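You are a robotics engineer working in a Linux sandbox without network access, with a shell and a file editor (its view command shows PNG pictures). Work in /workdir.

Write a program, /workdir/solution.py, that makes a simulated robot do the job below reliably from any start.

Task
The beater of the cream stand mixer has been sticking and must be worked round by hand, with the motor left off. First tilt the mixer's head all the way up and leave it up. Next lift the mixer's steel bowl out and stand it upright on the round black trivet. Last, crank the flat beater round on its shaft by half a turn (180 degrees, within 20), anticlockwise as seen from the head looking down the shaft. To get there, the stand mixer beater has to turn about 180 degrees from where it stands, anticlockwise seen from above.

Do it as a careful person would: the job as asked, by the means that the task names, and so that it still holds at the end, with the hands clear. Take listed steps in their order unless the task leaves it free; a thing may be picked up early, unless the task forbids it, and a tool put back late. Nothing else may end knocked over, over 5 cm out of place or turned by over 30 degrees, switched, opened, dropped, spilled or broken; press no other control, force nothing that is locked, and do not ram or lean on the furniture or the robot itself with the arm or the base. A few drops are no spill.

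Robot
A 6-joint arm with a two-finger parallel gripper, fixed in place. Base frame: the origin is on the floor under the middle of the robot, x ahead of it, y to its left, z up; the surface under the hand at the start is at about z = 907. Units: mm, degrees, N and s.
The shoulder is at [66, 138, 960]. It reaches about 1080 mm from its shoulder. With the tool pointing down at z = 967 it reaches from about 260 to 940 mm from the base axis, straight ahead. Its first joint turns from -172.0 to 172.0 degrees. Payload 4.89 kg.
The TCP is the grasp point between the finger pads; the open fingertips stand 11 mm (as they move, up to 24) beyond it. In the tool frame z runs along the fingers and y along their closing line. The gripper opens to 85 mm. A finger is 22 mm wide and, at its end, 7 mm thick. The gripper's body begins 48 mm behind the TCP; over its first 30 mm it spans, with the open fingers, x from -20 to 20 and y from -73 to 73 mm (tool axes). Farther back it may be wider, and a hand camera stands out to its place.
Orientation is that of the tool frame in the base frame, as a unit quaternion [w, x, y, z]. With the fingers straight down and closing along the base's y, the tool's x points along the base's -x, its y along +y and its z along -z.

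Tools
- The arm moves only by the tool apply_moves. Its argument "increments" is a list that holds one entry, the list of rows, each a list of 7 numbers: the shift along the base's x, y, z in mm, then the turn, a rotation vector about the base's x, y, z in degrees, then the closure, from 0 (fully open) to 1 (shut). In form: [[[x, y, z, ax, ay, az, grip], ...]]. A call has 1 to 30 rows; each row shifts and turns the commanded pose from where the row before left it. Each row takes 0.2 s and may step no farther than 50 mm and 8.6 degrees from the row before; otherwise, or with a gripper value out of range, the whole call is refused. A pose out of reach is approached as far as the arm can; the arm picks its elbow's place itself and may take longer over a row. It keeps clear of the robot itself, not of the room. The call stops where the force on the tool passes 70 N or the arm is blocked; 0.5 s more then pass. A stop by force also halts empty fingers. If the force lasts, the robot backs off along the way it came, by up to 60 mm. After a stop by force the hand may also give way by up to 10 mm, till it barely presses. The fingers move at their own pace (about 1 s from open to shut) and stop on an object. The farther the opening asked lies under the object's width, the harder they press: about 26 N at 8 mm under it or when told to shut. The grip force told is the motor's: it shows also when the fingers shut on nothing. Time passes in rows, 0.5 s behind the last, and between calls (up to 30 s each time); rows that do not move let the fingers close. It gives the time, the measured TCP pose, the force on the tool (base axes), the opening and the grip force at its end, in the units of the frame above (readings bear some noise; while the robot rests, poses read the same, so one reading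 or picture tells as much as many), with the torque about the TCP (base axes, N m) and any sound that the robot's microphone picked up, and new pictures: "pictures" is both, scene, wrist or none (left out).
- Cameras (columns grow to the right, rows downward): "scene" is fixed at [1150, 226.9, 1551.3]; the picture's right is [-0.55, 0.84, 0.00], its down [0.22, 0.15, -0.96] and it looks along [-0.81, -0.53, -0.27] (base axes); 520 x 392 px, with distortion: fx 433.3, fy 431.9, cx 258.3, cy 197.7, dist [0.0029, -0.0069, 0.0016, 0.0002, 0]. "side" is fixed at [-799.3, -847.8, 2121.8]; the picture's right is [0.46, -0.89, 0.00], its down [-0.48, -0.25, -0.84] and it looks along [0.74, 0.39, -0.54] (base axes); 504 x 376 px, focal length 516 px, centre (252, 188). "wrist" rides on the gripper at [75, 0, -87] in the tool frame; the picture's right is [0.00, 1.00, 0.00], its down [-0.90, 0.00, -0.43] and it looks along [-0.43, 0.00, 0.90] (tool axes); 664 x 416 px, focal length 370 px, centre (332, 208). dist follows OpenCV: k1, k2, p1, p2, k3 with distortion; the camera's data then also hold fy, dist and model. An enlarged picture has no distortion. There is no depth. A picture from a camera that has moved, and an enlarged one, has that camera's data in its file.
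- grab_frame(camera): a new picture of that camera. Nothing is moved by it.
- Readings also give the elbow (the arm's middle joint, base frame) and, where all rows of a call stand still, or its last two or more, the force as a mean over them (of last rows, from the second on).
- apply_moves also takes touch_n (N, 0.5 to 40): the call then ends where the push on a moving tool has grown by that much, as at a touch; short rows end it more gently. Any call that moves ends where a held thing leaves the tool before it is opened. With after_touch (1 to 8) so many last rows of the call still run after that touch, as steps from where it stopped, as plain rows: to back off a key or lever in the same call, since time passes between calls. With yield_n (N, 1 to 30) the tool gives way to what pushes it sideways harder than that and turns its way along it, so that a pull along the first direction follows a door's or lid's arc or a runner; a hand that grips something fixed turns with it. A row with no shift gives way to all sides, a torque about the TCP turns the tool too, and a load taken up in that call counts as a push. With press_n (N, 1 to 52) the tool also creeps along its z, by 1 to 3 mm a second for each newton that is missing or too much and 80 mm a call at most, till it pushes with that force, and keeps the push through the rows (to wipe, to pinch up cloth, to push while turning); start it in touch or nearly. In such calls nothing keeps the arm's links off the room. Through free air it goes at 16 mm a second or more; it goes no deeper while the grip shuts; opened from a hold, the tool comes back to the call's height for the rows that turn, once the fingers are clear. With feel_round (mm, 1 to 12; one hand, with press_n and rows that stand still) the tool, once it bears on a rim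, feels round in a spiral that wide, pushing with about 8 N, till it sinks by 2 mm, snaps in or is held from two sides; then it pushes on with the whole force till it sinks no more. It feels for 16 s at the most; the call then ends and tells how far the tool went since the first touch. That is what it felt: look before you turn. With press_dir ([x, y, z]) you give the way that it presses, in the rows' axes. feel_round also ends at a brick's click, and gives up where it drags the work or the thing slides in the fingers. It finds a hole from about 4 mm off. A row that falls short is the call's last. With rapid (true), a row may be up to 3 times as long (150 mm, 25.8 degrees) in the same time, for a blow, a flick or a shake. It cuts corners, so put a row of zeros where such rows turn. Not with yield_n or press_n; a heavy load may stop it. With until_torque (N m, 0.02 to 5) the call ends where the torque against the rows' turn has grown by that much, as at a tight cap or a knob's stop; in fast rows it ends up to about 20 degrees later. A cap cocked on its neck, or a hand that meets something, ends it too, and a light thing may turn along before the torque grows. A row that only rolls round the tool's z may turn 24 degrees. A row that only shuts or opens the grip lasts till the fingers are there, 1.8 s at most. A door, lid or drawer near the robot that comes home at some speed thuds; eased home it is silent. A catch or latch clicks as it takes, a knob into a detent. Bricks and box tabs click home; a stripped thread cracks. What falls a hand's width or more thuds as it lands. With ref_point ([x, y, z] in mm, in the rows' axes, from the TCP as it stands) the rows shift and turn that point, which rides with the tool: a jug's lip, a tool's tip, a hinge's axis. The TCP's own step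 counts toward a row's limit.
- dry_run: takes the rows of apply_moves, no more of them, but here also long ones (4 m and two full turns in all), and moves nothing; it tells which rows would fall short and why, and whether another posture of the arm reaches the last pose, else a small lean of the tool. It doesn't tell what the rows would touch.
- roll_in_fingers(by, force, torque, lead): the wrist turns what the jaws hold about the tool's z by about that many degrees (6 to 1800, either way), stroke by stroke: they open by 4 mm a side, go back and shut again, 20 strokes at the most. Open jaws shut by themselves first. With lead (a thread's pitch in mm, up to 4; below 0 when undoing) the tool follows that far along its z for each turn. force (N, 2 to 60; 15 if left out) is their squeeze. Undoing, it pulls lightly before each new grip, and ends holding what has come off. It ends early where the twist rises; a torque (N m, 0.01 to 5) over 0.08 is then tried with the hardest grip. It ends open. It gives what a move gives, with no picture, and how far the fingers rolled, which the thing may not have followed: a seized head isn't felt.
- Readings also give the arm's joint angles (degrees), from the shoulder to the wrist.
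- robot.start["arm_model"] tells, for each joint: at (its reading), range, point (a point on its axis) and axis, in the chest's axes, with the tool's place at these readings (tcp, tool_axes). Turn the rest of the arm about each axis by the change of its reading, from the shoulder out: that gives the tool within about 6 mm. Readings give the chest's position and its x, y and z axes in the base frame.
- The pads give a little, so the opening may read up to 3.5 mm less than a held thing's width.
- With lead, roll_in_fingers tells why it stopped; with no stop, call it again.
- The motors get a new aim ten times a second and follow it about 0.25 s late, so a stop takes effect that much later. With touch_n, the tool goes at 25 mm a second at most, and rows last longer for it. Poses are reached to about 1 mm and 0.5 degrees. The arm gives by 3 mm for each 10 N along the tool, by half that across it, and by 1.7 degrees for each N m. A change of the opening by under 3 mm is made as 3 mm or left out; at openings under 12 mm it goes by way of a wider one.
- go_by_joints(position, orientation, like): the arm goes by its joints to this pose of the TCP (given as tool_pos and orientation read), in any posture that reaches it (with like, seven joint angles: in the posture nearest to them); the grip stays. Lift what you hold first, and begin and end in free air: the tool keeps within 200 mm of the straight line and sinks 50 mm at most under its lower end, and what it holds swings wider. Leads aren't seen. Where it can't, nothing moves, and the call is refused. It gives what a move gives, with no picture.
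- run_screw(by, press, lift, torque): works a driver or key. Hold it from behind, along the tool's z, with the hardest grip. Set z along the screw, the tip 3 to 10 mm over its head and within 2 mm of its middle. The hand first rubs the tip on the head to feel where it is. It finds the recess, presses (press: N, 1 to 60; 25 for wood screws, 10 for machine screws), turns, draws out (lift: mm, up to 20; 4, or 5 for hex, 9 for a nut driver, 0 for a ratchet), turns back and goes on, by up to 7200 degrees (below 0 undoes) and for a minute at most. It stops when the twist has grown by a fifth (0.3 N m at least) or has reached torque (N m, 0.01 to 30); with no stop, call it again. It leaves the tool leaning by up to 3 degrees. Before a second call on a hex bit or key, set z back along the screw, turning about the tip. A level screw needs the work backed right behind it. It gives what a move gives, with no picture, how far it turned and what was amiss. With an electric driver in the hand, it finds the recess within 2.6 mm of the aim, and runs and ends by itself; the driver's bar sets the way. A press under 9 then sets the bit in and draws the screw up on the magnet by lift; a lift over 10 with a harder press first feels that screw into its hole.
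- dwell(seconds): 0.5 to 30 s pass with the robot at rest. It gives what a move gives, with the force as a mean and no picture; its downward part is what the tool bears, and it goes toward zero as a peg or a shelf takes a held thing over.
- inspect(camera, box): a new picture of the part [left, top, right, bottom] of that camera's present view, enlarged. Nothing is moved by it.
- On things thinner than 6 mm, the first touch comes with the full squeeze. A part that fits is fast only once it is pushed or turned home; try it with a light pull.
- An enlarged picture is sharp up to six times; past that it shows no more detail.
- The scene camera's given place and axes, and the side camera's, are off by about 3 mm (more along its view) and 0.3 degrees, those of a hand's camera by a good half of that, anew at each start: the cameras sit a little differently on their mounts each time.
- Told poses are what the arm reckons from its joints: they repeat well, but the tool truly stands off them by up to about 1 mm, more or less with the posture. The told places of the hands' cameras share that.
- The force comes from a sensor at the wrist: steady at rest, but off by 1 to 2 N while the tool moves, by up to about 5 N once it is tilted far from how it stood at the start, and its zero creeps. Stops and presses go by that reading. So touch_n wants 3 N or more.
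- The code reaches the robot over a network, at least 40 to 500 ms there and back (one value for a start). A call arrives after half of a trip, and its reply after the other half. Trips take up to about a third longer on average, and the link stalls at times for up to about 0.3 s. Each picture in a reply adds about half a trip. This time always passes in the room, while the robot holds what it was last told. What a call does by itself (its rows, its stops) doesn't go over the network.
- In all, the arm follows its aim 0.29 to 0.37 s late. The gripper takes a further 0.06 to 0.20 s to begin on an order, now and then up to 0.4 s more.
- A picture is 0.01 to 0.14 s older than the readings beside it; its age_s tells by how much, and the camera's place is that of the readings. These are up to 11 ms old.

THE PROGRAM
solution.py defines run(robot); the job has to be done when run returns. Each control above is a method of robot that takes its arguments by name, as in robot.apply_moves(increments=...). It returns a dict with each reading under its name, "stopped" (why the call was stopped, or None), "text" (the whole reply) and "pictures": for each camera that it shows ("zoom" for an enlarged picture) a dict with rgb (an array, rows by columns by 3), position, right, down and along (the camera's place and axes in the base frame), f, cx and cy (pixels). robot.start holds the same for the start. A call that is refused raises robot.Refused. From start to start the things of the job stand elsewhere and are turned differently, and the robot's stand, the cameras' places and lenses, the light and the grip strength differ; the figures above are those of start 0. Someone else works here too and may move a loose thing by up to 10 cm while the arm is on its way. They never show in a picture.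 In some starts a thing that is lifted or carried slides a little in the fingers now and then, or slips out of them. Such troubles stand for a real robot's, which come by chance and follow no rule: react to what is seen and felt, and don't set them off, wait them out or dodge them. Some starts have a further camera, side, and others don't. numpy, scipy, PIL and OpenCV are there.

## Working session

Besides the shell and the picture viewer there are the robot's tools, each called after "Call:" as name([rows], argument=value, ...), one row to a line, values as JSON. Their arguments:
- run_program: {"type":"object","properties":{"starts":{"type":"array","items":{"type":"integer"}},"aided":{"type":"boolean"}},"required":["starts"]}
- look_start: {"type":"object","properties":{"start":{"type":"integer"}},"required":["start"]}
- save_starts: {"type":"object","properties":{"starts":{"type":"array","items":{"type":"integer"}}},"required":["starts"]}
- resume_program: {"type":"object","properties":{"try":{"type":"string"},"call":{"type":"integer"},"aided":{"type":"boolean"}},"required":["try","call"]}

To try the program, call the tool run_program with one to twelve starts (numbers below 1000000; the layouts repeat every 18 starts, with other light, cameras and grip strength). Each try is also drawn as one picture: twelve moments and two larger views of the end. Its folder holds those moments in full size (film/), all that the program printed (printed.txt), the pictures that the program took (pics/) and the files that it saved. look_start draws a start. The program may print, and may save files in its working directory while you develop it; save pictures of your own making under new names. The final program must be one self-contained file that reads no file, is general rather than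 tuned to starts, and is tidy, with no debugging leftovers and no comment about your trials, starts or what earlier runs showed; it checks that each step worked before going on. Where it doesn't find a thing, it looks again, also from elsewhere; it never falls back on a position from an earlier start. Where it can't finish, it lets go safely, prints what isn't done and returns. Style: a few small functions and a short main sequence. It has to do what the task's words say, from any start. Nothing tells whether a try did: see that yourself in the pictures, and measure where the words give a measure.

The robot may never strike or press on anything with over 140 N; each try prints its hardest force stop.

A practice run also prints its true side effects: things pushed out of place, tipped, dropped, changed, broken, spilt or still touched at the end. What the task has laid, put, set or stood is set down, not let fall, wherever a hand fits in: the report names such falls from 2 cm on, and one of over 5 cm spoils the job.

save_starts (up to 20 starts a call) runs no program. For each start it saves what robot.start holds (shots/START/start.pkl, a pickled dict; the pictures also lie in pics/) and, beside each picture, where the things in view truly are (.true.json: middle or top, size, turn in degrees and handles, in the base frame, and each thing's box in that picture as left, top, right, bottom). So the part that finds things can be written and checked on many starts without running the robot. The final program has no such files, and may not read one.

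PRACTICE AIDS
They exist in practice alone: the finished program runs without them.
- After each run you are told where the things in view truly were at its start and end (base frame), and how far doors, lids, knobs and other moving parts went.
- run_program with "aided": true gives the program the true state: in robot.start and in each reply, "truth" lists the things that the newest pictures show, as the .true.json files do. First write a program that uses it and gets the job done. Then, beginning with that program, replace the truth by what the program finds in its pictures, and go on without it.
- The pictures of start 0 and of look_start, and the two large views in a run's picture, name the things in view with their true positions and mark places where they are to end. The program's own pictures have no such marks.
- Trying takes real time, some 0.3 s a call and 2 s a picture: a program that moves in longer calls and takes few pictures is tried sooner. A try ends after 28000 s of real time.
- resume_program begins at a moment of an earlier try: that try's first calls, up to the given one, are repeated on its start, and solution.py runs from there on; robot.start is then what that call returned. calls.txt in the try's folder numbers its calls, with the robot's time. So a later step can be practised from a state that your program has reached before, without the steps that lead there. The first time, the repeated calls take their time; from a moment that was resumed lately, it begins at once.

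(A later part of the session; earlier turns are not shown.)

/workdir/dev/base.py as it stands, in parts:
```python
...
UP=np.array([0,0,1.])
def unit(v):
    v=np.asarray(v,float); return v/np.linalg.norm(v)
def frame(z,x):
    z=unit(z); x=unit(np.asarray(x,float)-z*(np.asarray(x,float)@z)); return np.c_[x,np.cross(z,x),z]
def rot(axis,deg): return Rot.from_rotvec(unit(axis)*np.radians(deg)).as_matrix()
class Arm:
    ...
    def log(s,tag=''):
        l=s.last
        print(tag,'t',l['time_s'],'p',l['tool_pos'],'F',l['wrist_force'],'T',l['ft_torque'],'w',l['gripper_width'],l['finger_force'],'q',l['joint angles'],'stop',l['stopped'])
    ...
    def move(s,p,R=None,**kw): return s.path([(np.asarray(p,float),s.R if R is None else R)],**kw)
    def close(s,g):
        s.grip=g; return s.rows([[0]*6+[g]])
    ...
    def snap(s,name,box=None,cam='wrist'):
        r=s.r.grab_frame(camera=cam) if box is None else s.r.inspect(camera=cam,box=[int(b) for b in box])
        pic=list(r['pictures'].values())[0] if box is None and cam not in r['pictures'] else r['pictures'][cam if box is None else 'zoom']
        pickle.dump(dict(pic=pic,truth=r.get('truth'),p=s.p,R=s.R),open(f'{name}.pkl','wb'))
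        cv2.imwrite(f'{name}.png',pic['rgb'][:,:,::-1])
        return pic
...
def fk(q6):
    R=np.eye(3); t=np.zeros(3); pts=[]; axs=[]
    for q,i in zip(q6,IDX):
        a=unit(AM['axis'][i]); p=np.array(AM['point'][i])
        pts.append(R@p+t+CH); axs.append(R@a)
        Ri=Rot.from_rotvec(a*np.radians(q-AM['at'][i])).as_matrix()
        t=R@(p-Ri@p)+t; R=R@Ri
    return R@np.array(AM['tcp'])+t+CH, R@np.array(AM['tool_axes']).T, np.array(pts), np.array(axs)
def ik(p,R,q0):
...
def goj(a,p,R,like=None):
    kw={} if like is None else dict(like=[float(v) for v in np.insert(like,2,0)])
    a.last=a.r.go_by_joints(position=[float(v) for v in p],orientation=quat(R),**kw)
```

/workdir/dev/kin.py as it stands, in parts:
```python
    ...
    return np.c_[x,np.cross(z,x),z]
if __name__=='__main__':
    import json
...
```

Call:
run_program(starts=[0], aided=true)

```text
start 0: the program ran to its end; ended at 53 s after 38 calls; force stops 0; side effects: none; picture: runs/003_start0/film.png
truly, at the start (base frame, mm): stand mixer head middle [673.0, -419.0, 1191.0], turned to -0.0 degrees (shut 0.0, open 50.0); mixer bowl middle [609.0, -367.0, 1021.0], turned -142.0 degrees; trivet top [311.0, -395.0, 924.0], turned -140.0 degrees; stand mixer beater middle [623.0, -356.0, 1033.0], turned to 0.0 degrees (shut 0.0, open 180.0); front right hob knob middle [504.0, 228.0, 920.0], turned to 0.0 degrees (shut 0.0, open 180.0); back right hob knob middle [448.0, 299.0, 920.0], turned to 0.0 degrees (shut 0.0, open 180.0); back left hob knob middle [393.0, 370.0, 920.0], turned to 0.0 degrees (shut 0.0, open 180.0); hob grate middle [716.0, 339.0, 927.0], turned -52.0 degrees; oven temperature dial middle [377.0, 123.0, 813.0], turned to 0.0 degrees (shut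 0.0, open 260.0)
truly, at the end (base frame, mm): stand mixer head middle [726.0, -486.0, 1267.0], turned to 50.0 degrees (shut 0.0, open 50.0); mixer bowl middle [609.0, -366.0, 1021.0], turned -142.0 degrees; trivet top [311.0, -395.0, 924.0], turned -140.0 degrees; stand mixer beater middle [619.0, -349.0, 1227.0], turned to 0.0 degrees (shut 0.0, open 180.0); stand mixer middle [666.0, -410.0, 1018.0], turned -142.0 degrees; stand mixer speed dial middle [699.0, -570.0, 1212.0], turned to 0.0 degrees (shut 0.0, open 120.0)
truly, parts that move: stand mixer head turns from 0 (shut) to 50 (open) degrees: -0 at the start, -0 to 50 on the way, 50 at the end; stand mixer beater turns from 0 (shut) to 180 (open) degrees: 0 at the start, 0 to 0 on the way, 0 at the end; front right hob knob turns from 0 (shut) to 180 (open) degrees: 0 at the start, 0 to 0 on the way, 0 at the end; back right hob knob turns from 0 (shut) to 180 (open) degrees: 0 at the start, 0 to 0 on the way, 0 at the end; back left hob knob turns from 0 (shut) to 180 (open) degrees: 0 at the start, 0 to 0 on the way, 0 at the end; oven temperature dial turns from 0 (shut) to 260 (open) degrees: 0 at the start, 0 to 0 on the way, 0 at the end; stand mixer speed dial turns from 0 (shut) to 120 (open) degrees: 0 at the start, 0 to 0 on the way, 0 at the end
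 -82.4] stop stopped in row 1: the held thing left the tool; the commanded pose is now the measured one
   local F [  7.1   3.6 -14.8] [313.3  -0.7  45.5] []
ang53 t 40.7 p [653.9, -393.8, 1413.1] F [-18.1, 16.9, -8.4] T [0.28, 0.16, 0.06] w 10.9 26.0 q [-42.4, 20.0, 0.0, 40.2, 94.8, 95.8, -82.4] stop stopped in row 2: the held thing left the tool; the commanded pose is now the measured one
   local F [  8.    3.7 -24.6] [313.7  -0.9  40.8] []
time_s: 40.7
tool_pos: [653.9, -393.8, 1413.1]
orientation: [0.095, -0.312, 0.901, -0.286]
wrist_force: [-18.1, 16.9, -8.4]
ft_torque: [0.28, 0.16, 0.06]
gripper_width: 10.9
finger_force: 26.0
joint angles: [-42.4, 20.0, 0.0, 40.2, 94.8, 95.8, -82.4]
elbow: [171.9, -93.0, 1358.7]
joints allow a turn about the tool's z of: [250.0, -90.0]
chest position: [-0.3, 0.6, 959.9]
chest axes: [[1.0, -0.0001, 0.0004], [0.0001, 1.0, -0.0005], [-0.0004, 0.0005, 1.0]]
stopped in row 2: the held thing left the tool; the commanded pose is now the measured one
open t 45.2 p [653.0, -393.0, 1412.0] F [-0.9, 0.3, 0.5] T [-0.01, -0.09, 0.06] w 51.2 0.0 q [-42.3, 18.9, 0.0, 42.4, 96.9, 96.1, -82.4] stop None
back t 46.5 p [629.7, -360.6, 1478.8] F [-1.1, 0.0, 0.7] T [0.04, -0.1, 0.08] w 51.2 0.0 q [-41.4, 20.7, 0.0, 28.0, 84.3, 96.6, -81.7] stop None
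front t 51.1 p [516.8, -173.3, 1258.0] F [-2.9, 1.7, -0.5] T [-0.12, -0.12, 0.36] w 85.1 0.1 q [-11.2, -3.6, 0.0, 116.2, 169.6, 153.0, -66.7] stop None
[{'name': 'stand mixer head', 'centre': [726.0, -486.0, 1267.0], 'handles': [[657.0, -398.0, 1404.0]], 'moves': 'turns', 'axis': [0.79, 0.62, 0.0], 'pivot': [750.0, -516.0, 1138.0], 'now': 50.0, 'shut_open': [0.0, 50.0]}, {'name': 'mixer bowl', 'centre': [609.0, -366.0, 1021.0], 'size': [237.0, 200.0, 150.0], 'yaw': -142.0, 'tilt': 0, 'foot_top_z': [946.0, 1096.0], 'handles': [[521.0, -435.0, 1046.0]]}, {'name': 'trivet', 'top': [311.0, -395.0, 924.0], 'size': [122.0, 122.0], 'yaw': -140.0}, {'name': 'stand mixer beater', 'centre': [619.0, -349.0, 1227.0], 'moves': 'turns', 'axis': [0.47, -0.6, 0.64], 'pivot': [648.0, -386.0, 1267.0], 'now': 0.0, 'shut_open': [0.0, 180.0]}, {'name': 'stand mixer', 'centre': [666.0, -410.0, 1018.0], 'size': [254.0, 350.0, 224.0], 'yaw': -142.0, 'tilt': 0, 'foot_top_z': [906.0, 1130.0]}, {'name': 'stand mixer speed dial', 'centre': [699.0, -570.0, 1212.0], 'handles': [[700.0, -569.0, 1212.0]], 'moves': 'turns', 'axis': [0.79, 0.62, 0.0], 'pivot': [708.0, -563.0, 1212.0], 'now': 0.0, 'shut_open': [0.0, 120.0]}]
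```

```bash
cd /workdir/runs/003_start0; cut -c1-230 printed.txt | head -44; cat > /workdir/dev/mont.py <<'E'
import sys,cv2,numpy as np
def mont(files,cols=2,out='/workdir/t.png',w=664,h=416):
    ims=[]
    for f in files:
        im=cv2.imread(f) if isinstance(f,str) else f
        s=min(w/im.shape[1],h/im.shape[0]); im=cv2.resize(im,None,fx=s,fy=s,interpolation=cv2.INTER_AREA if s<1 else cv2.INTER_LINEAR)
        c=np.zeros((h,w,3),np.uint8); c[:im.shape[0],:im.shape[1]]=im[:h,:w]
        if isinstance(f,str): cv2.putText(c,f[-28:],(4,14),0,0.45,(0,255,255),1)
        ims.append(c)
    while len(ims)%cols: ims.append(ims[0]*0)
    cv2.imwrite(out,np.vstack([np.hstack(ims[i:i+cols]) for i in range(0,len(ims),cols)]))
if __name__=='__main__':
    c=int(sys.argv[1]); w=664 if c<=2 else 1600//c
    mont(sys.argv[2:],c,w=w,h=w*416//664)
E
python3 /workdir/dev/mont.py 2 topz.png pre.png closed_scene.png back.png frontz.png end_scene.png
```

```text
 t 1.6 p [511.1, 115.1, 1349.9] F [0.1, -0.5, -0.2] T [0.06, 0.03, -0.01] w 85.1 0.1 q [-2.4, 1.6, 0.0, 56.6, 58.4, 90.0, -2.5] stop None
top t 4.6 p [565.5, -226.6, 1362.5] F [0.4, 0.0, -0.2] T [0.01, 0.07, 0.01] w 85.1 0.1 q [-38.8, 35.5, 0.0, 1.6, 26.3, 88.5, 3.4] stop None
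pre t 9.2 p [482.4, -179.5, 1338.5] F [-2.0, 0.7, -0.2] T [-0.08, -0.15, 0.17] w 85.1 0.1 q [-30.0, -25.4, 0.0, 111.0, 143.8, 108.9, -78.7] stop None
pre t 11.1 p [502.8, -203.2, 1195.1] F [-2.7, 0.5, -1.5] T [-0.19, -0.12, 0.31] w 85.1 0.0 q [-30.1, -1.1, 0.0, 138.3, 226.6, 111.2, -89.9] stop None
at t 15.9 p [557.2, -272.1, 1193.0] F [-3.4, 0.7, -1.7] T [-0.2, -0.12, 0.39] w 51.2 0.1 q [-35.1, 9.0, 0.0, 128.3, 227.7, 106.9, -89.8] stop None
closed t 18.1 p [557.3, -272.2, 1193.9] F [-2.9, 0.1, 1.1] T [-0.34, -0.14, 0.35] w 10.9 25.6 q [-35.1, 9.0, 0.0, 128.3, 227.8, 106.9, -89.9] stop None
ang4 t 20.1 p [559.7, -275.1, 1212.1] F [-5.8, 3.8, -9.0] T [-0.08, -0.01, 0.32] w 10.9 25.7 q [-35.3, 3.9, 0.0, 126.4, 215.8, 106.7, -88.6] stop None
   local F [ 5.9  2.2 -9.4] [312.2  -0.4  52.4] []
ang8 t 21.6 p [564.3, -280.9, 1237.8] F [-2.6, 1.3, -7.5] T [-0.15, -0.11, 0.09] w 10.9 26.0 q [-35.8, 0.2, 0.0, 123.1, 205.6, 106.0, -87.8] stop None
   local F [ 1.6  1.2 -7.8] [311.3  -0.5  57. ] []
ang12 t 22.9 p [568.7, -287.0, 1258.1] F [-2.4, 4.0, -6.9] T [-0.06, 0.01, 0.31] w 10.9 25.9 q [-36.3, -2.5, 0.0, 119.4, 195.1, 105.3, -86.8] stop None
   local F [ 3.1 -0.6 -7.7] [311.4  -0.1  56.6] []
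ang16 t 24.2 p [574.3, -294.0, 1277.7] F [-3.4, 4.7, -7.0] T [-0.12, 0.0, 0.24] w 10.9 25.5 q [-36.9, -4.3, 0.0, 114.9, 184.7, 104.5, -85.8] stop None
   local F [ 3.6 -0.2 -8.3] [311.4  -0.2  56. ] []
ang20 t 26.3 p [580.6, -302.2, 1297.6] F [-2.4, 0.9, -9.1] T [-0.06, 0.02, 0.3] w 10.9 25.9 q [-37.5, -5.1, 0.0, 109.6, 174.3, 103.6, -85.0] stop None
   local F [-1.1  1.3 -9.3] [311.6  -0.1  56.4] []
ang24 t 27.6 p [588.1, -311.4, 1316.3] F [0.1, 0.2, -8.6] T [-0.15, -0.04, 0.23] w 10.9 26.3 q [-38.2, -4.9, 0.0, 104.0, 165.2, 102.6, -84.3] stop None
   local F [-3.4 -0.2 -7.9] [311.6  -0.3  56.4] []
ang28 t 28.9 p [596.2, -321.8, 1334.3] F [-0.6, -0.4, -9.2] T [-0.13, -0.04, 0.15] w 10.9 25.9 q [-38.7, -3.8, 0.0, 97.5, 155.6, 101.8, -83.7] stop None
   local F [-4.3  0.7 -8.2] [311.6  -0.2  56.7] []
ang32 t 30.1 p [604.6, -332.3, 1350.2] F [-1.9, -0.5, -10.4] T [-0.21, 0.06, 0.17] w 10.9 26.2 q [-39.3, -2.0, 0.0, 91.0, 146.9, 100.9, -83.3] stop None
   local F [-4.8  1.8 -9.2] [311.8  -0.3  55.4] []
ang36 t 31.3 p [614.5, -345.1, 1366.7] F [-0.6, 0.2, -10.4] T [-0.08, 0.02, 0.09] w 10.9 25.6 q [-40.1, 0.6, 0.0, 83.1, 137.4, 99.8, -82.9] stop None
   local F [-5.7  0.3 -8.7] [311.5  -0.1  56.4] []
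ang40 t 32.6 p [624.5, -357.8, 1381.6] F [-3.9, -1.3, -9.8] T [-0.02, -0.03, 0.18] w 10.9 26.1 q [-40.7, 4.0, 0.0, 74.9, 128.7, 98.8, -82.8] stop None
   local F [-5.2  3.9 -8.4] [311.9  -0.1  56.3] []
ang44 t 33.8 p [635.1, -371.1, 1394.5] F [-5.2, -2.0, -9.1] T [-0.06, -0.03, 0.16] w 10.9 25.6 q [-41.3, 7.8, 0.0, 66.2, 120.1, 97.9, -82.6] stop None
   local F [-5.1  5.3 -7.7] [311.8  -0.2  55.5] []
ang48 t 35.1 p [647.1, -386.1, 1407.5] F [-3.5, -3.1, -7.2] T [-0.05, 0.01, 0.17] w 10.9 25.0 q [-41.9, 12.7, 0.0, 56.0, 111.2, 97.0, -82.6] stop None
   local F [-5.5  4.7 -4.6] [311.7  -0.3  56.6] []
ang50 t 36.1 p [652.2, -392.9, 1412.5] F [-3.8, -1.2, -8.0] T [-0.16, -0.06, 0.09] w 10.9 26.1 q [-42.2, 15.5, 0.0, 50.1, 105.9, 96.5, -82.6] stop None
   local F [-5.2  3.7 -6.2] [311.8  -0.1  55.4] []
ang51 t 37.2 p [652.8, -393.4, 1412.7] F [-17.5, 9.5, -17.3] T [-0.08, 0.12, 0.15] w 10.9 25.1 q [-42.3, 17.1, 0.0, 46.7, 101.9, 96.1, -82.5] stop None
   local F [ -1.9   7.9 -25.1] [312.4  -0.3  50.7] []
ang52 t 38.9 p [653.3, -393.3, 1412.9] F [-12.8, 10.4, -3.5] T [0.13, -0.02, 0.14] w 10.9 26.1 q [-42.4, 18.8, 0.0, 42.8, 97.5, 95.8, -82.4] stop stopped in row 1: the held thing left the tool; the commanded pose is now the measur
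   local F [  7.1   3.6 -14.8] [313.3  -0.7  45.5] []
ang53 t 40.7 p [653.9, -393.8, 1413.1] F [-18.1, 16.9, -8.4] T [0.28, 0.16, 0.06] w 10.9 26.0 q [-42.4, 20.0, 0.0, 40.2, 94.8, 95.8, -82.4] stop stopped in row 2: the held thing left the tool; the commanded pose is now the measure
   local F [  8.    3.7 -24.6] [313.7  -0.9  40.8] []
time_s: 40.7
tool_pos: [653.9, -393.8, 1413.1]
orientation: [0.095, -0.312, 0.901, -0.286]
wrist_force: [-18.1, 16.9, -8.4]
ft_torque: [0.28, 0.16, 0.06]
gripper_width: 10.9
```

View /workdir/t.png

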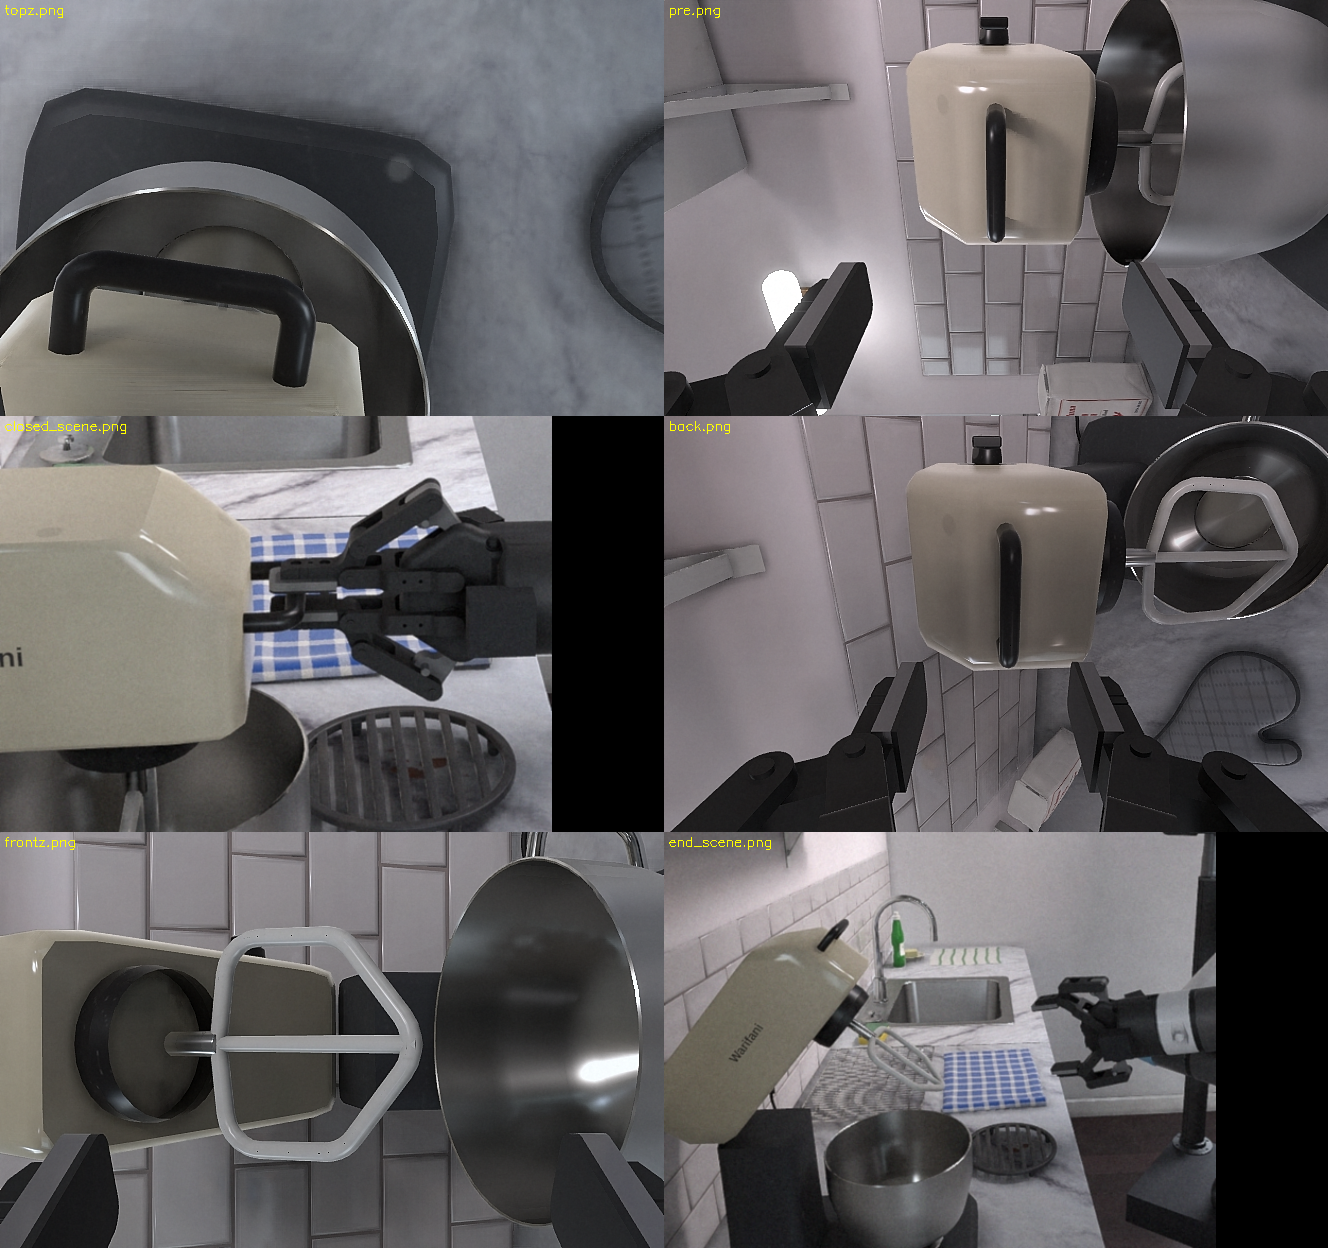

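```bash
cd /workdir/dev; cat > ov.py <<'E'
from base import *
def load(f): return pickle.load(open(f,'rb'))
def proj(pic,P):
    d=np.asarray(P,float)-pic['position']; z=d@pic['along']
    return np.stack([pic['cx']+pic['f']*(d@pic['right'])/z,pic['cy']+pic.get('fy',pic['f'])*(d@pic['down'])/z],-1)
def ray(pic,u,v):
    return unit(pic['along']+pic['right']*(u-pic['cx'])/pic['f']+pic['down']*(v-pic['cy'])/pic['f'])
def draw(im,pic,P,col=(0,255,0),s=1,closed=False):
    uv=(proj(pic,P))*s-0.5
    cv2.polylines(im,[np.round(uv*16).astype(np.int32)],closed,col,1,cv2.LINE_AA,4)
def big(pic,s): return cv2.resize(pic['rgb'][:,:,::-1],None,fx=s,fy=s,interpolation=cv2.INTER_CUBIC)
def circ(c,r,n=72):
    t=np.linspace(0,2*np.pi,n+1); return np.asarray(c)+r*np.c_[np.cos(t),np.sin(t),0*t]
E
cat > m1.py <<'E'
from ov import *
from mont import mont
pv=np.array([749.7,-516.6,1138]); f=unit([-0.617,0.787,0]); M=np.c_[f,np.cross(UP,f),UP]
W=lambda P: pv+np.asarray(P,float)@M.T
ims=[]
for n in ['002_start0/v1z','002_start0/v0z','003_start0/topz','003_start0/frontz']:
    pic=load(f'../runs/{n}.pkl')['pic']; im=big(pic,1.2)
    for z,r in [(-42,100),(-72,97),(-102,91),(-132,82),(-162,66),(-192,42)]:
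        draw(im,pic,W(circ([205,0,z],r)),(0,255,0),1.2)
    draw(im,pic,W([[272,-38,56],[302,-38,56],[302,38,56],[272,38,56]]),(0,0,255),1.2)
    ims.append(im)
mont(ims,2,w=796,h=499)
E
python3 m1.py
```

```text
(no output)
```

View /workdir/t.png

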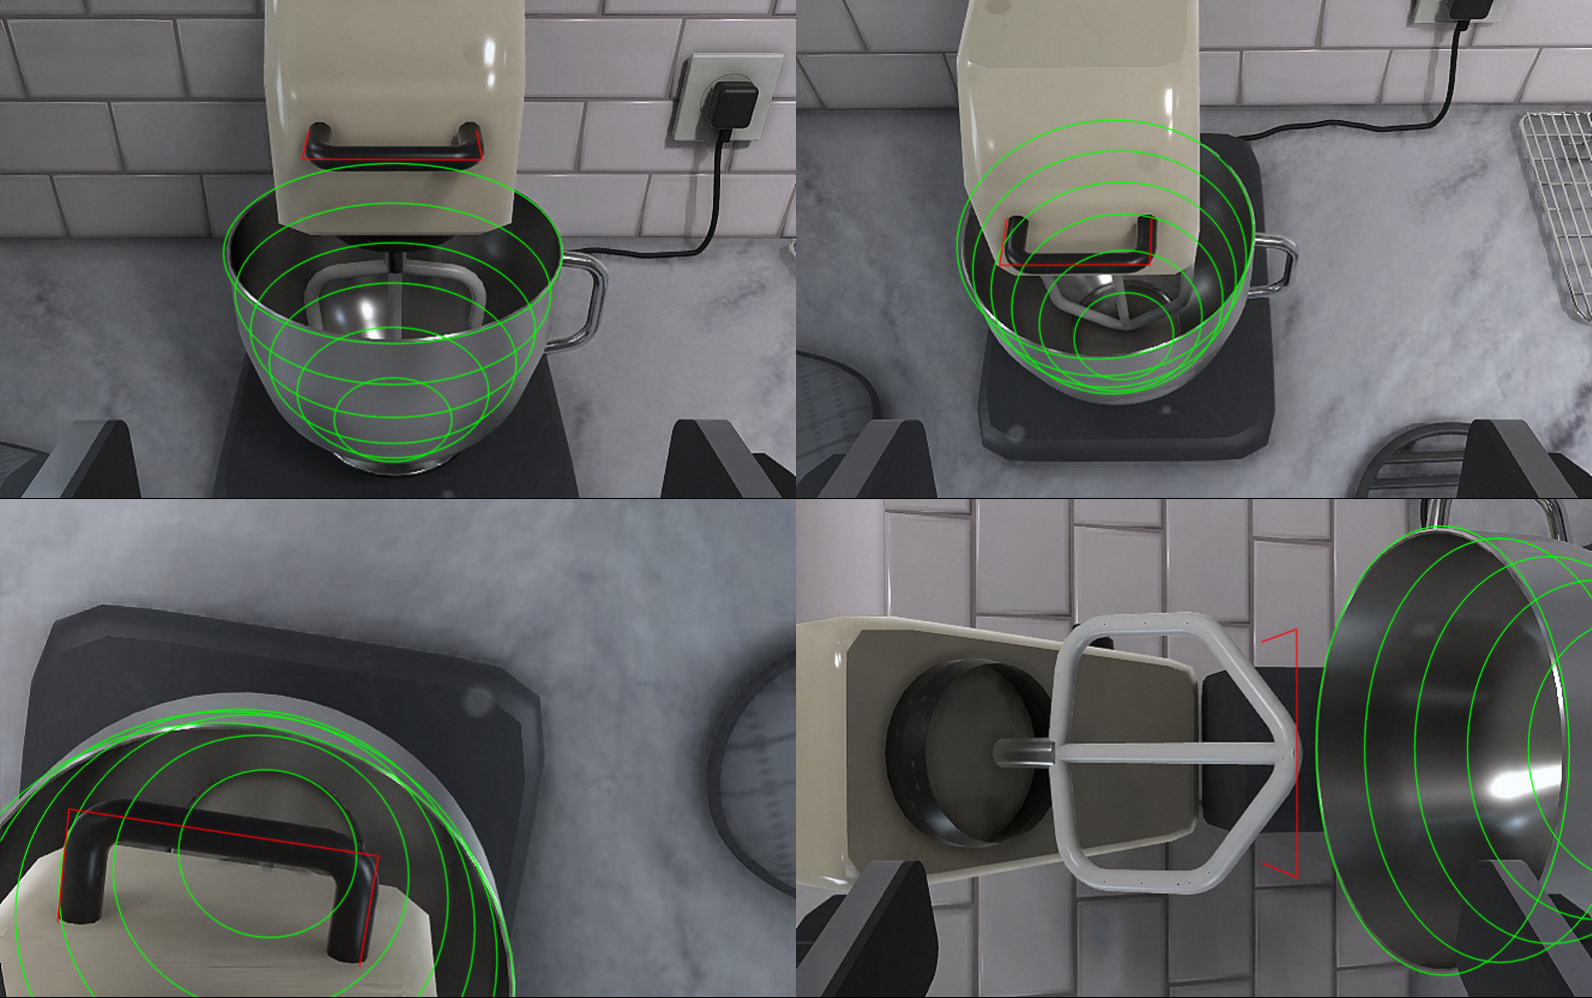

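```bash
cd /workdir/dev; tail -5 ../runs/003_start0/calls.txt; cat > e3.py <<'E'
def run(robot):
    a=Arm(robot)
    pv=np.array([750,-516.2,1138]); f=unit([-0.617,0.787,0]); l=np.cross(UP,f); M=np.c_[f,l,UP]
    W=lambda *v: pv+M@np.array(v,float)
    c=W(205,0,-42)
    phi=np.radians(60)
    r=f*np.cos(phi)+l*np.sin(phi); t=f*np.sin(phi)-l*np.cos(phi)
    # tool z: down, leaning so that the body goes to the front
    z=-UP*np.cos(np.radians(25))-t*np.sin(np.radians(25))
    R=frame(z,t)
    R=rot(np.cross(UP,r),3)@R
    print(R, r)
    g=c+r*98-UP*12
    q=ik(g,R,[-40,0,100,100,90,0]); print(q)
    a.grip=0.55
    a.move(g-R[:,2]*120+f*40,R); a.log('pre'); a.snap('pre')
    a.move(g-R[:,2]*60,R); a.log('pre'); a.snap('pre2')
    a.move(g,R,step=15,touch_n=8); a.log('at'); a.snap('at')
    a.last=robot.dwell(seconds=0.5); a.log('zero')
    a.close(1); a.log('closed'); a.snap('closed')
    for dz in [3,3,4,5]:
        a.move(a.p+UP*dz,hold=3); a.log('lift')
    a.snap('lifted'); print([x for x in robot.grab_frame(camera='scene')['truth'] if 'bowl' in x['name']])
    a.snap('lifted_scene',[60,200,320,392],cam='scene')
    T=np.array([311,-395,924.])
    d=T-c; d[2]=0
    a.move(a.p+d,step=20,hold=3); a.log('over'); print([x for x in robot.grab_frame(camera='scene')['truth'] if 'bowl' in x['name']])
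    a.snap('over'); a.snap('over_scene',[60,200,320,392],cam='scene')
    for k in range(16):
        a.move(a.p-UP*3,hold=3); a.log('down')
        if a.last['wrist_force'][2]>2: break
    a.close(0.55); a.log('open')
    a.move(a.p-a.R[:,2]*100); a.log('up'); a.snap('after')
    print([x for x in robot.grab_frame(camera='scene')['truth'] if 'bowl' in x['name']])
E
cat base.py e3.py > ../solution.py
```

```text
34 51.1 s apply_moves
35 51.3 s grab_frame
36 51.9 s inspect
37 52.3 s inspect
38 52.7 s inspect
```

Call:
resume_program(try="003_start0", call=36, aided=true)

```text
start 0: the program ran to its end; ended at 107 s after 38 calls; force stops 0; side effects: none; picture: runs/004_start0/film.png
truly, at the start (base frame, mm): stand mixer head middle [673.0, -419.0, 1191.0], turned to -0.0 degrees (shut 0.0, open 50.0); mixer bowl middle [609.0, -367.0, 1021.0], turned -142.0 degrees; trivet top [311.0, -395.0, 924.0], turned -140.0 degrees; stand mixer beater middle [623.0, -356.0, 1033.0], turned to 0.0 degrees (shut 0.0, open 180.0); front right hob knob middle [504.0, 228.0, 920.0], turned to 0.0 degrees (shut 0.0, open 180.0); back right hob knob middle [448.0, 299.0, 920.0], turned to 0.0 degrees (shut 0.0, open 180.0); back left hob knob middle [393.0, 370.0, 920.0], turned to 0.0 degrees (shut 0.0, open 180.0); hob grate middle [716.0, 339.0, 927.0], turned -52.0 degrees; oven temperature dial middle [377.0, 123.0, 813.0], turned to 0.0 degrees (shut 0.0, open 260.0)
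truly, at the end (base frame, mm): stand mixer head middle [726.0, -486.0, 1267.0], turned to 50.0 degrees (shut 0.0, open 50.0); mixer bowl middle [295.0, -405.0, 999.0], turned -141.0 degrees; trivet top [311.0, -395.0, 924.0], turned -140.0 degrees; stand mixer beater middle [619.0, -349.0, 1227.0], turned to 54.4 degrees (shut 0.0, open 180.0); trivet middle [311.0, -395.0, 915.0], turned -140.0 degrees; tea towel middle [62.0, -630.0, 908.0], its own corners [[-138.0, -654.0, 907.0], [-134.0, -656.0, 908.0], [-130.0, -651.0, 910.0], [-126.0, -648.0, 912.0]], 26% lying open
truly, parts that move: stand mixer head turns from 0 (shut) to 50 (open) degrees: -0 at the start, -0 to 50 on the way, 50 at the end; stand mixer beater turns from 0 (shut) to 180 (open) degrees: 0 at the start, 0 to 54.4 on the way, 54.4 at the end; front right hob knob turns from 0 (shut) to 180 (open) degrees: 0 at the start, 0 to 0 on the way, 0 at the end; back right hob knob turns from 0 (shut) to 180 (open) degrees: 0 at the start, 0 to 0 on the way, 0 at the end; back left hob knob turns from 0 (shut) to 180 (open) degrees: 0 at the start, 0 to 0 on the way, 0 at the end; oven temperature dial turns from 0 (shut) to 260 (open) degrees: 0 at the start, 0 to 0 on the way, 0 at the end; stand mixer speed dial turns from 0 (shut) to 120 (open) degrees: 0 at the start, 0 to 0 on the way, 0 at the end; wall unit top drawer slides from 0 (shut) to 420 (open) mm: 0 at the start, 0 to 0 on the way, 0 at the end
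41, 0.05] w 5.9 25.4 q [-90.7, -23.4, 0.0, 124.6, 125.8, 84.1, -6.6] stop None
down t 82.2 p [213.8, -409.0, 1093.6] F [-1.0, 0.8, -4.7] T [-0.12, 0.41, 0.05] w 5.9 24.9 q [-90.7, -23.3, 0.0, 125.0, 126.3, 84.1, -6.6] stop None
down t 83.8 p [214.5, -408.9, 1091.2] F [-1.4, 1.0, -5.0] T [-0.15, 0.35, 0.06] w 5.9 25.1 q [-90.6, -23.1, 0.0, 125.3, 126.7, 84.2, -6.4] stop None
down t 85.5 p [213.7, -408.8, 1087.5] F [-1.1, 0.5, -5.0] T [-0.08, 0.4, 0.06] w 5.9 25.6 q [-90.7, -23.1, 0.0, 125.8, 127.3, 84.1, -6.6] stop None
down t 87.1 p [213.6, -409.3, 1084.7] F [-1.1, 0.8, -5.3] T [-0.14, 0.39, 0.06] w 5.9 25.5 q [-90.7, -23.0, 0.0, 126.1, 127.7, 84.1, -6.6] stop None
down t 88.8 p [214.3, -409.1, 1082.3] F [-1.3, 0.8, -5.0] T [-0.12, 0.36, 0.07] w 5.9 25.1 q [-90.6, -22.8, 0.0, 126.4, 128.2, 84.1, -6.5] stop None
down t 90.5 p [214.0, -409.4, 1078.7] F [-1.1, 1.1, -4.8] T [-0.15, 0.39, 0.06] w 5.9 25.3 q [-90.7, -22.6, 0.0, 126.9, 128.8, 84.1, -6.5] stop None
down t 92.1 p [214.2, -408.7, 1076.0] F [-1.5, 0.7, -5.5] T [-0.14, 0.33, 0.08] w 5.9 25.0 q [-90.7, -22.6, 0.0, 127.3, 129.2, 84.1, -6.6] stop None
down t 93.8 p [214.6, -408.9, 1072.6] F [-1.1, 0.4, -5.4] T [-0.1, 0.39, 0.06] w 5.9 25.5 q [-90.6, -22.4, 0.0, 127.7, 129.8, 84.2, -6.5] stop None
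down t 95.4 p [214.3, -409.3, 1070.1] F [-0.5, 0.9, -4.5] T [-0.14, 0.46, 0.01] w 5.9 25.8 q [-90.6, -22.3, 0.0, 128.0, 130.3, 84.1, -6.5] stop None
down t 97.1 p [214.1, -408.4, 1067.5] F [-2.3, 0.4, -1.7] T [-0.05, 0.13, 0.07] w 5.6 25.3 q [-91.0, -22.4, 0.0, 128.4, 130.5, 83.6, -6.7] stop None
down t 98.8 p [213.8, -408.4, 1065.0] F [-2.5, 1.0, -1.0] T [-0.03, -0.04, 0.12] w 5.6 25.1 q [-91.2, -22.3, 0.0, 128.7, 130.8, 83.3, -6.8] stop None
down t 100.4 p [213.7, -408.4, 1062.7] F [-2.6, 1.5, -0.5] T [-0.1, -0.13, 0.18] w 5.6 24.5 q [-91.3, -22.3, 0.0, 129.1, 131.3, 83.2, -6.9] stop None
down t 102.1 p [213.3, -408.4, 1062.2] F [-5.1, 2.5, 7.0] T [-0.04, -0.06, 0.16] w 5.6 24.6 q [-91.2, -22.3, 0.0, 129.3, 131.7, 83.3, -6.9] stop None
open t 104.6 p [213.8, -408.2, 1062.2] F [-1.3, 0.6, 0.9] T [-0.03, -0.15, 0.06] w 38.0 0.0 q [-91.8, -22.6, 0.0, 129.5, 131.6, 82.3, -7.0] stop None
up t 106.0 p [202.3, -367.0, 1147.8] F [-1.2, 0.7, 0.4] T [-0.07, -0.14, 0.04] w 38.0 0.0 q [-93.4, -31.8, 0.0, 121.1, 113.6, 82.9, -9.1] stop None
[{'name': 'mixer bowl', 'centre': [295.0, -405.0, 999.0], 'size': [237.0, 200.0, 150.0], 'yaw': -141.0, 'tilt': 0, 'foot_top_z': [924.0, 1074.0], 'handles': [[208.0, -475.0, 1024.0]]}]
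```

```bash
cd /workdir/runs/004_start0; cut -c1-230 printed.txt | head -24; python3 /workdir/dev/mont.py 2 pre.png pre2.png closed.png lifted_scene.png over_scene.png after.png
```

```text
[[-0.1  1.   0.1]
 [ 0.9  0.1 -0.4]
 [-0.4  0.1 -0.9]] [-1.  -0.1  0. ]
[-46.4   4.4 103.2 130.  101.9  33.8]
pre t 56.1 p [490.4, -287.9, 1193.3] F [-1.6, 1.6, 0.6] T [-0.17, -0.19, 0.07] w 38.3 0.1 q [-42.5, -8.1, 0.0, 98.9, 112.4, 103.2, 37.4] stop None
pre t 58.0 p [519.6, -343.6, 1137.2] F [-1.5, 0.7, 1.1] T [-0.03, -0.18, 0.08] w 38.3 0.1 q [-45.0, 0.0, 0.0, 99.8, 121.8, 102.3, 34.9] stop None
at t 61.5 p [526.5, -369.1, 1084.5] F [-1.0, 0.9, 1.1] T [-0.05, -0.11, 0.04] w 38.3 0.1 q [-46.2, 4.5, 0.0, 103.0, 129.8, 102.5, 34.0] stop None
zero t 63.2 p [526.4, -368.9, 1084.6] F [-1.3, 0.7, 1.2] T [-0.02, -0.15, 0.07] w 38.3 0.1 q [-46.2, 4.5, 0.0, 103.0, 129.8, 102.5, 34.0] stop None
closed t 64.9 p [526.5, -368.7, 1084.6] F [-0.9, 1.8, 1.0] T [-0.05, -0.07, 0.14] w 5.3 24.4 q [-46.2, 4.5, 0.0, 102.9, 129.6, 102.6, 33.9] stop None
lift t 66.9 p [526.5, -369.3, 1086.0] F [-1.4, 0.7, -3.1] T [-0.15, 0.09, 0.05] w 5.3 24.7 q [-46.1, 4.6, 0.0, 102.5, 129.0, 102.8, 34.0] stop None
lift t 68.6 p [526.2, -369.0, 1089.5] F [-1.5, 0.5, -3.6] T [-0.16, 0.08, 0.02] w 5.6 25.3 q [-46.1, 4.4, 0.0, 102.2, 128.5, 102.8, 34.0] stop None
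lift t 70.2 p [526.1, -369.5, 1093.0] F [-1.3, 0.5, -5.1] T [-0.1, 0.29, 0.06] w 5.6 25.0 q [-46.1, 4.4, 0.0, 101.7, 127.7, 103.0, 33.9] stop None
lift t 71.9 p [526.1, -369.3, 1097.9] F [-1.1, 0.8, -5.5] T [-0.16, 0.38, 0.05] w 5.9 25.2 q [-46.0, 4.2, 0.0, 101.1, 126.9, 103.1, 33.9] stop None
[{'name': 'mixer bowl', 'centre': [603.0, -365.0, 1029.0], 'size': [237.0, 200.0, 150.0], 'yaw': -140.0, 'tilt': 4, 'foot_top_z': [943.0, 1114.0], 'handles': [[519.0, -436.0, 1060.0]]}]
over t 77.7 p [214.3, -409.1, 1099.4] F [-0.9, 0.8, -5.2] T [-0.15, 0.4, 0.02] w 5.9 25.2 q [-90.5, -23.4, 0.0, 124.2, 125.4, 84.3, -6.5] stop None
[{'name': 'mixer bowl', 'centre': [292.0, -405.0, 1031.0], 'size': [237.0, 200.0, 150.0], 'yaw': -141.0, 'tilt': 3, 'foot_top_z': [947.0, 1115.0], 'handles': [[207.0, -475.0, 1061.0]]}]
down t 80.5 p [214.0, -408.8, 1096.2] F [-1.0, 0.9, -4.6] T [-0.1, 0.41, 0.05] w 5.9 25.4 q [-90.7, -23.4, 0.0, 124.6, 125.8, 84.1, -6.6] stop None
down t 82.2 p [213.8, -409.0, 1093.6] F [-1.0, 0.8, -4.7] T [-0.12, 0.41, 0.05] w 5.9 24.9 q [-90.7, -23.3, 0.0, 125.0, 126.3, 84.1, -6.6] stop None
down t 83.8 p [214.5, -408.9, 1091.2] F [-1.4, 1.0, -5.0] T [-0.15, 0.35, 0.06] w 5.9 25.1 q [-90.6, -23.1, 0.0, 125.3, 126.7, 84.2, -6.4] stop None
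down t 85.5 p [213.7, -408.8, 1087.5] F [-1.1, 0.5, -5.0] T [-0.08, 0.4, 0.06] w 5.9 25.6 q [-90.7, -23.1, 0.0, 125.8, 127.3, 84.1, -6.6] stop None
down t 87.1 p [213.6, -409.3, 1084.7] F [-1.1, 0.8, -5.3] T [-0.14, 0.39, 0.06] w 5.9 25.5 q [-90.7, -23.0, 0.0, 126.1, 127.7, 84.1, -6.6] stop None
down t 88.8 p [214.3, -409.1, 1082.3] F [-1.3, 0.8, -5.0] T [-0.12, 0.36, 0.07] w 5.9 25.1 q [-90.6, -22.8, 0.0, 126.4, 128.2, 84.1, -6.5] stop None
down t 90.5 p [214.0, -409.4, 1078.7] F [-1.1, 1.1, -4.8] T [-0.15, 0.39, 0.06] w 5.9 25.3 q [-90.7, -22.6, 0.0, 126.9, 128.8, 84.1, -6.5] stop None
down t 92.1 p [214.2, -408.7, 1076.0] F [-1.5, 0.7, -5.5] T [-0.14, 0.33, 0.08] w 5.9 25.0 q [-90.7, -22.6, 0.0, 127.3, 129.2, 84.1, -6.6] stop None
```

View /workdir/t.png

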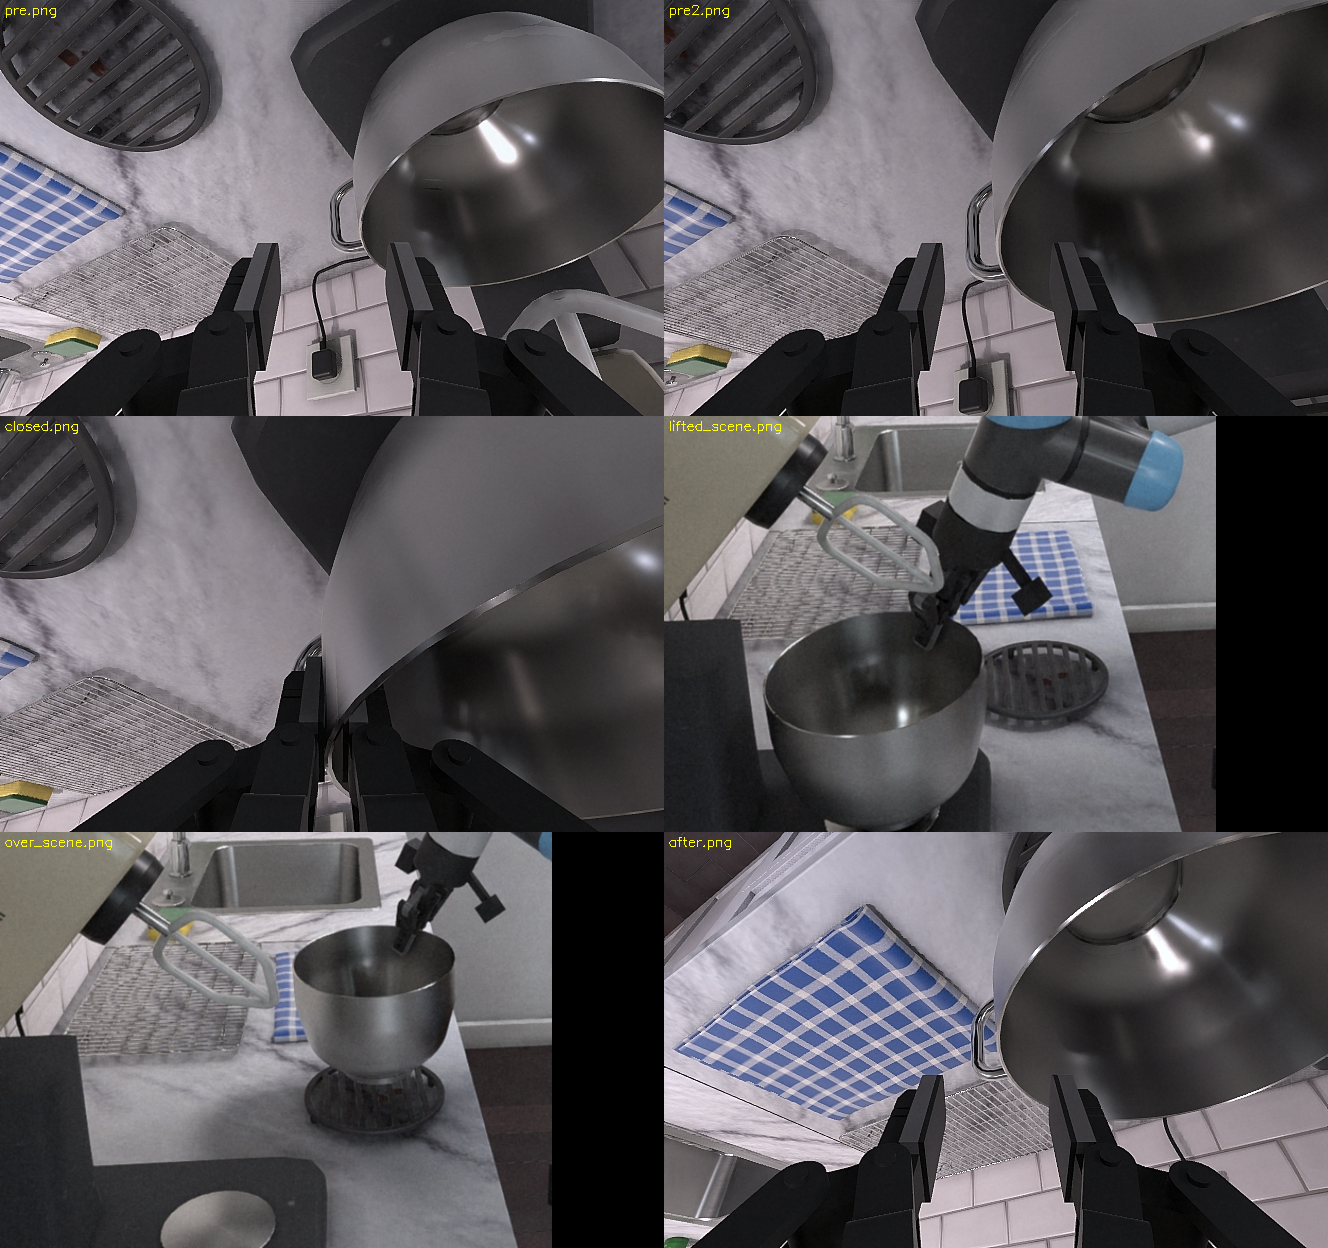

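```bash
cd /workdir/dev; tail -3 ../runs/004_start0/calls.txt; cat > e4.py <<'E'
def run(robot):
    a=Arm(robot)
    pv=np.array([750,-516.2,1138]); f=unit([-0.617,0.787,0]); l=np.cross(UP,f); M=np.c_[f,l,UP]
    W=lambda *v: pv+M@np.array(v,float)
    Q=rot(l,-50); f2=Q@f; u2=Q@UP
    H=lambda *v: pv+Q@M@np.array(v,float)
    a.grip=0
    a.move(a.p+UP*120); a.log('up')
    a.move([400,-100,1300],frame(-UP,f)); a.log('mid')
    a.snap('g1',[260,120,520,392],cam='scene')
    a.move([400,-100,1300],frame(-UP,l)); a.log('mid')
    a.snap('g2',[260,120,520,392],cam='scene')
    R=frame(u2,f2); p=H(205,0,-230)
    q=ik(p,R,[-40,11,121,82,-99,-8]); print(q)
    p1,R1,_,_=fk([-35,-10,110,20,-100,0]); print(p1,R1)
    try:
        goj(a,p1,R1,[-35,-10,110,20,-100,0]); a.log('flip'); print(a.last['text'])
    except robot.Refused as e: print('refused',e)
    a.move(p,R); a.log('front'); a.snap('b0'); a.snap('b0s',[0,100,400,392],cam='scene')
    print([x for x in a.r.grab_frame(camera='scene')['truth'] if 'beater' in x['name']])
E
cat base.py e4.py > ../solution.py
```

```text
72 106.0 s apply_moves
73 106.3 s grab_frame
74 106.7 s grab_frame
```

Call:
resume_program(try="004_start0", call=72, aided=true)

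```text
start 0: the program ran to its end; ended at 123 s after 10 calls; force stops 0; side effects: none; picture: runs/005_start0/film.png
truly, at the start (base frame, mm): stand mixer head middle [673.0, -419.0, 1191.0], turned to -0.0 degrees (shut 0.0, open 50.0); mixer bowl middle [609.0, -367.0, 1021.0], turned -142.0 degrees; trivet top [311.0, -395.0, 924.0], turned -140.0 degrees; stand mixer beater middle [623.0, -356.0, 1033.0], turned to 0.0 degrees (shut 0.0, open 180.0); front right hob knob middle [504.0, 228.0, 920.0], turned to 0.0 degrees (shut 0.0, open 180.0); back right hob knob middle [448.0, 299.0, 920.0], turned to 0.0 degrees (shut 0.0, open 180.0); back left hob knob middle [393.0, 370.0, 920.0], turned to 0.0 degrees (shut 0.0, open 180.0); hob grate middle [716.0, 339.0, 927.0], turned -52.0 degrees; oven temperature dial middle [377.0, 123.0, 813.0], turned to 0.0 degrees (shut 0.0, open 260.0)
truly, at the end (base frame, mm): stand mixer head middle [726.0, -486.0, 1267.0], turned to 50.0 degrees (shut 0.0, open 50.0); mixer bowl middle [295.0, -405.0, 999.0], turned -141.0 degrees; trivet top [311.0, -395.0, 924.0], turned -140.0 degrees; stand mixer beater middle [619.0, -349.0, 1227.0], turned to 54.4 degrees (shut 0.0, open 180.0); stand mixer middle [666.0, -410.0, 1018.0], turned -142.0 degrees; stand mixer speed dial middle [699.0, -570.0, 1212.0], turned to 0.0 degrees (shut 0.0, open 120.0); trivet middle [311.0, -395.0, 915.0], turned -140.0 degrees; oven glove middle [860.0, -75.0, 920.0], turned -162.0 degrees
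truly, parts that move: stand mixer head turns from 0 (shut) to 50 (open) degrees: -0 at the start, -0 to 50 on the way, 50 at the end; stand mixer beater turns from 0 (shut) to 180 (open) degrees: 0 at the start, 0 to 54.4 on the way, 54.4 at the end; front right hob knob turns from 0 (shut) to 180 (open) degrees: 0 at the start, 0 to 0 on the way, 0 at the end; back right hob knob turns from 0 (shut) to 180 (open) degrees: 0 at the start, 0 to 0 on the way, 0 at the end; back left hob knob turns from 0 (shut) to 180 (open) degrees: 0 at the start, 0 to 0 on the way, 0 at the end; oven temperature dial turns from 0 (shut) to 260 (open) degrees: 0 at the start, 0 to 0 on the way, 0 at the end; stand mixer speed dial turns from 0 (shut) to 120 (open) degrees: 0 at the start, 0 to 0 on the way, 0 at the end; wall unit top drawer slides from 0 (shut) to 420 (open) mm: 0 at the start, 0 to 0 on the way, 0 at the end
up t 107.5 p [202.3, -366.7, 1268.0] F [-1.0, 0.9, 0.6] T [-0.09, -0.12, 0.04] w 84.8 0.1 q [-93.4, -29.2, 0.0, 102.2, 97.3, 83.0, -9.0] stop None
mid t 110.2 p [400.0, -100.2, 1300.7] F [0.3, 0.6, -0.7] T [-0.07, 0.03, 0.0] w 84.8 0.0 q [-38.6, -16.6, 0.0, 80.0, 63.3, 90.1, 13.2] stop None
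mid t 114.0 p [400.2, -100.8, 1298.8] F [-0.1, 0.0, -0.1] T [-0.01, -0.01, 0.0] w 84.8 0.0 q [-38.6, -16.6, 0.0, 80.2, 63.4, 90.1, -76.6] stop None
[ -37.6   10.7  131.7   93.3 -100.9   -9.3]
[ 575.1 -248.3 1253.5] [[-0.1 -0.7  0.7]
 [ 0.1 -0.7 -0.7]
 [ 1.  -0.   0.2]]
flip t 119.2 p [575.2, -248.8, 1253.3] F [-3.4, 0.0, -2.2] T [-0.24, -0.11, 0.41] w 84.8 0.1 q [-35.0, -10.0, 0.0, 109.9, 19.8, -99.9, -0.1] stop None
time_s: 119.2
tool_pos: [575.2, -248.8, 1253.3]
orientation: [0.283, 0.592, -0.256, 0.71]
wrist_force: [-3.4, 0.0, -2.2]
ft_torque: [-0.24, -0.11, 0.41]
gripper_width: 84.8
finger_force: 0.1
joint angles: [-35.0, -10.0, 0.0, 109.9, 19.8, -99.9, -0.1]
elbow: [4.1, 47.9, 1379.1]
chest position: [-0.0, 0.2, 959.9]
chest axes: [[1.0, 0.0, 0.0], [0.0, 1.0, 0.0], [0.0, 0.0, 1.0]]
front t 121.0 p [560.5, -273.2, 1146.5] F [-3.4, -0.6, -4.5] T [-0.44, 0.08, 0.43] w 84.8 0.1 q [-37.5, 10.8, 0.0, 131.7, 93.5, -100.9, -9.2] stop None
[{'name': 'stand mixer beater', 'centre': [619.0, -349.0, 1227.0], 'moves': 'turns', 'axis': [0.47, -0.6, 0.64], 'pivot': [648.0, -386.0, 1266.0], 'now': 54.4, 'shut_open': [0.0, 180.0]}]
```

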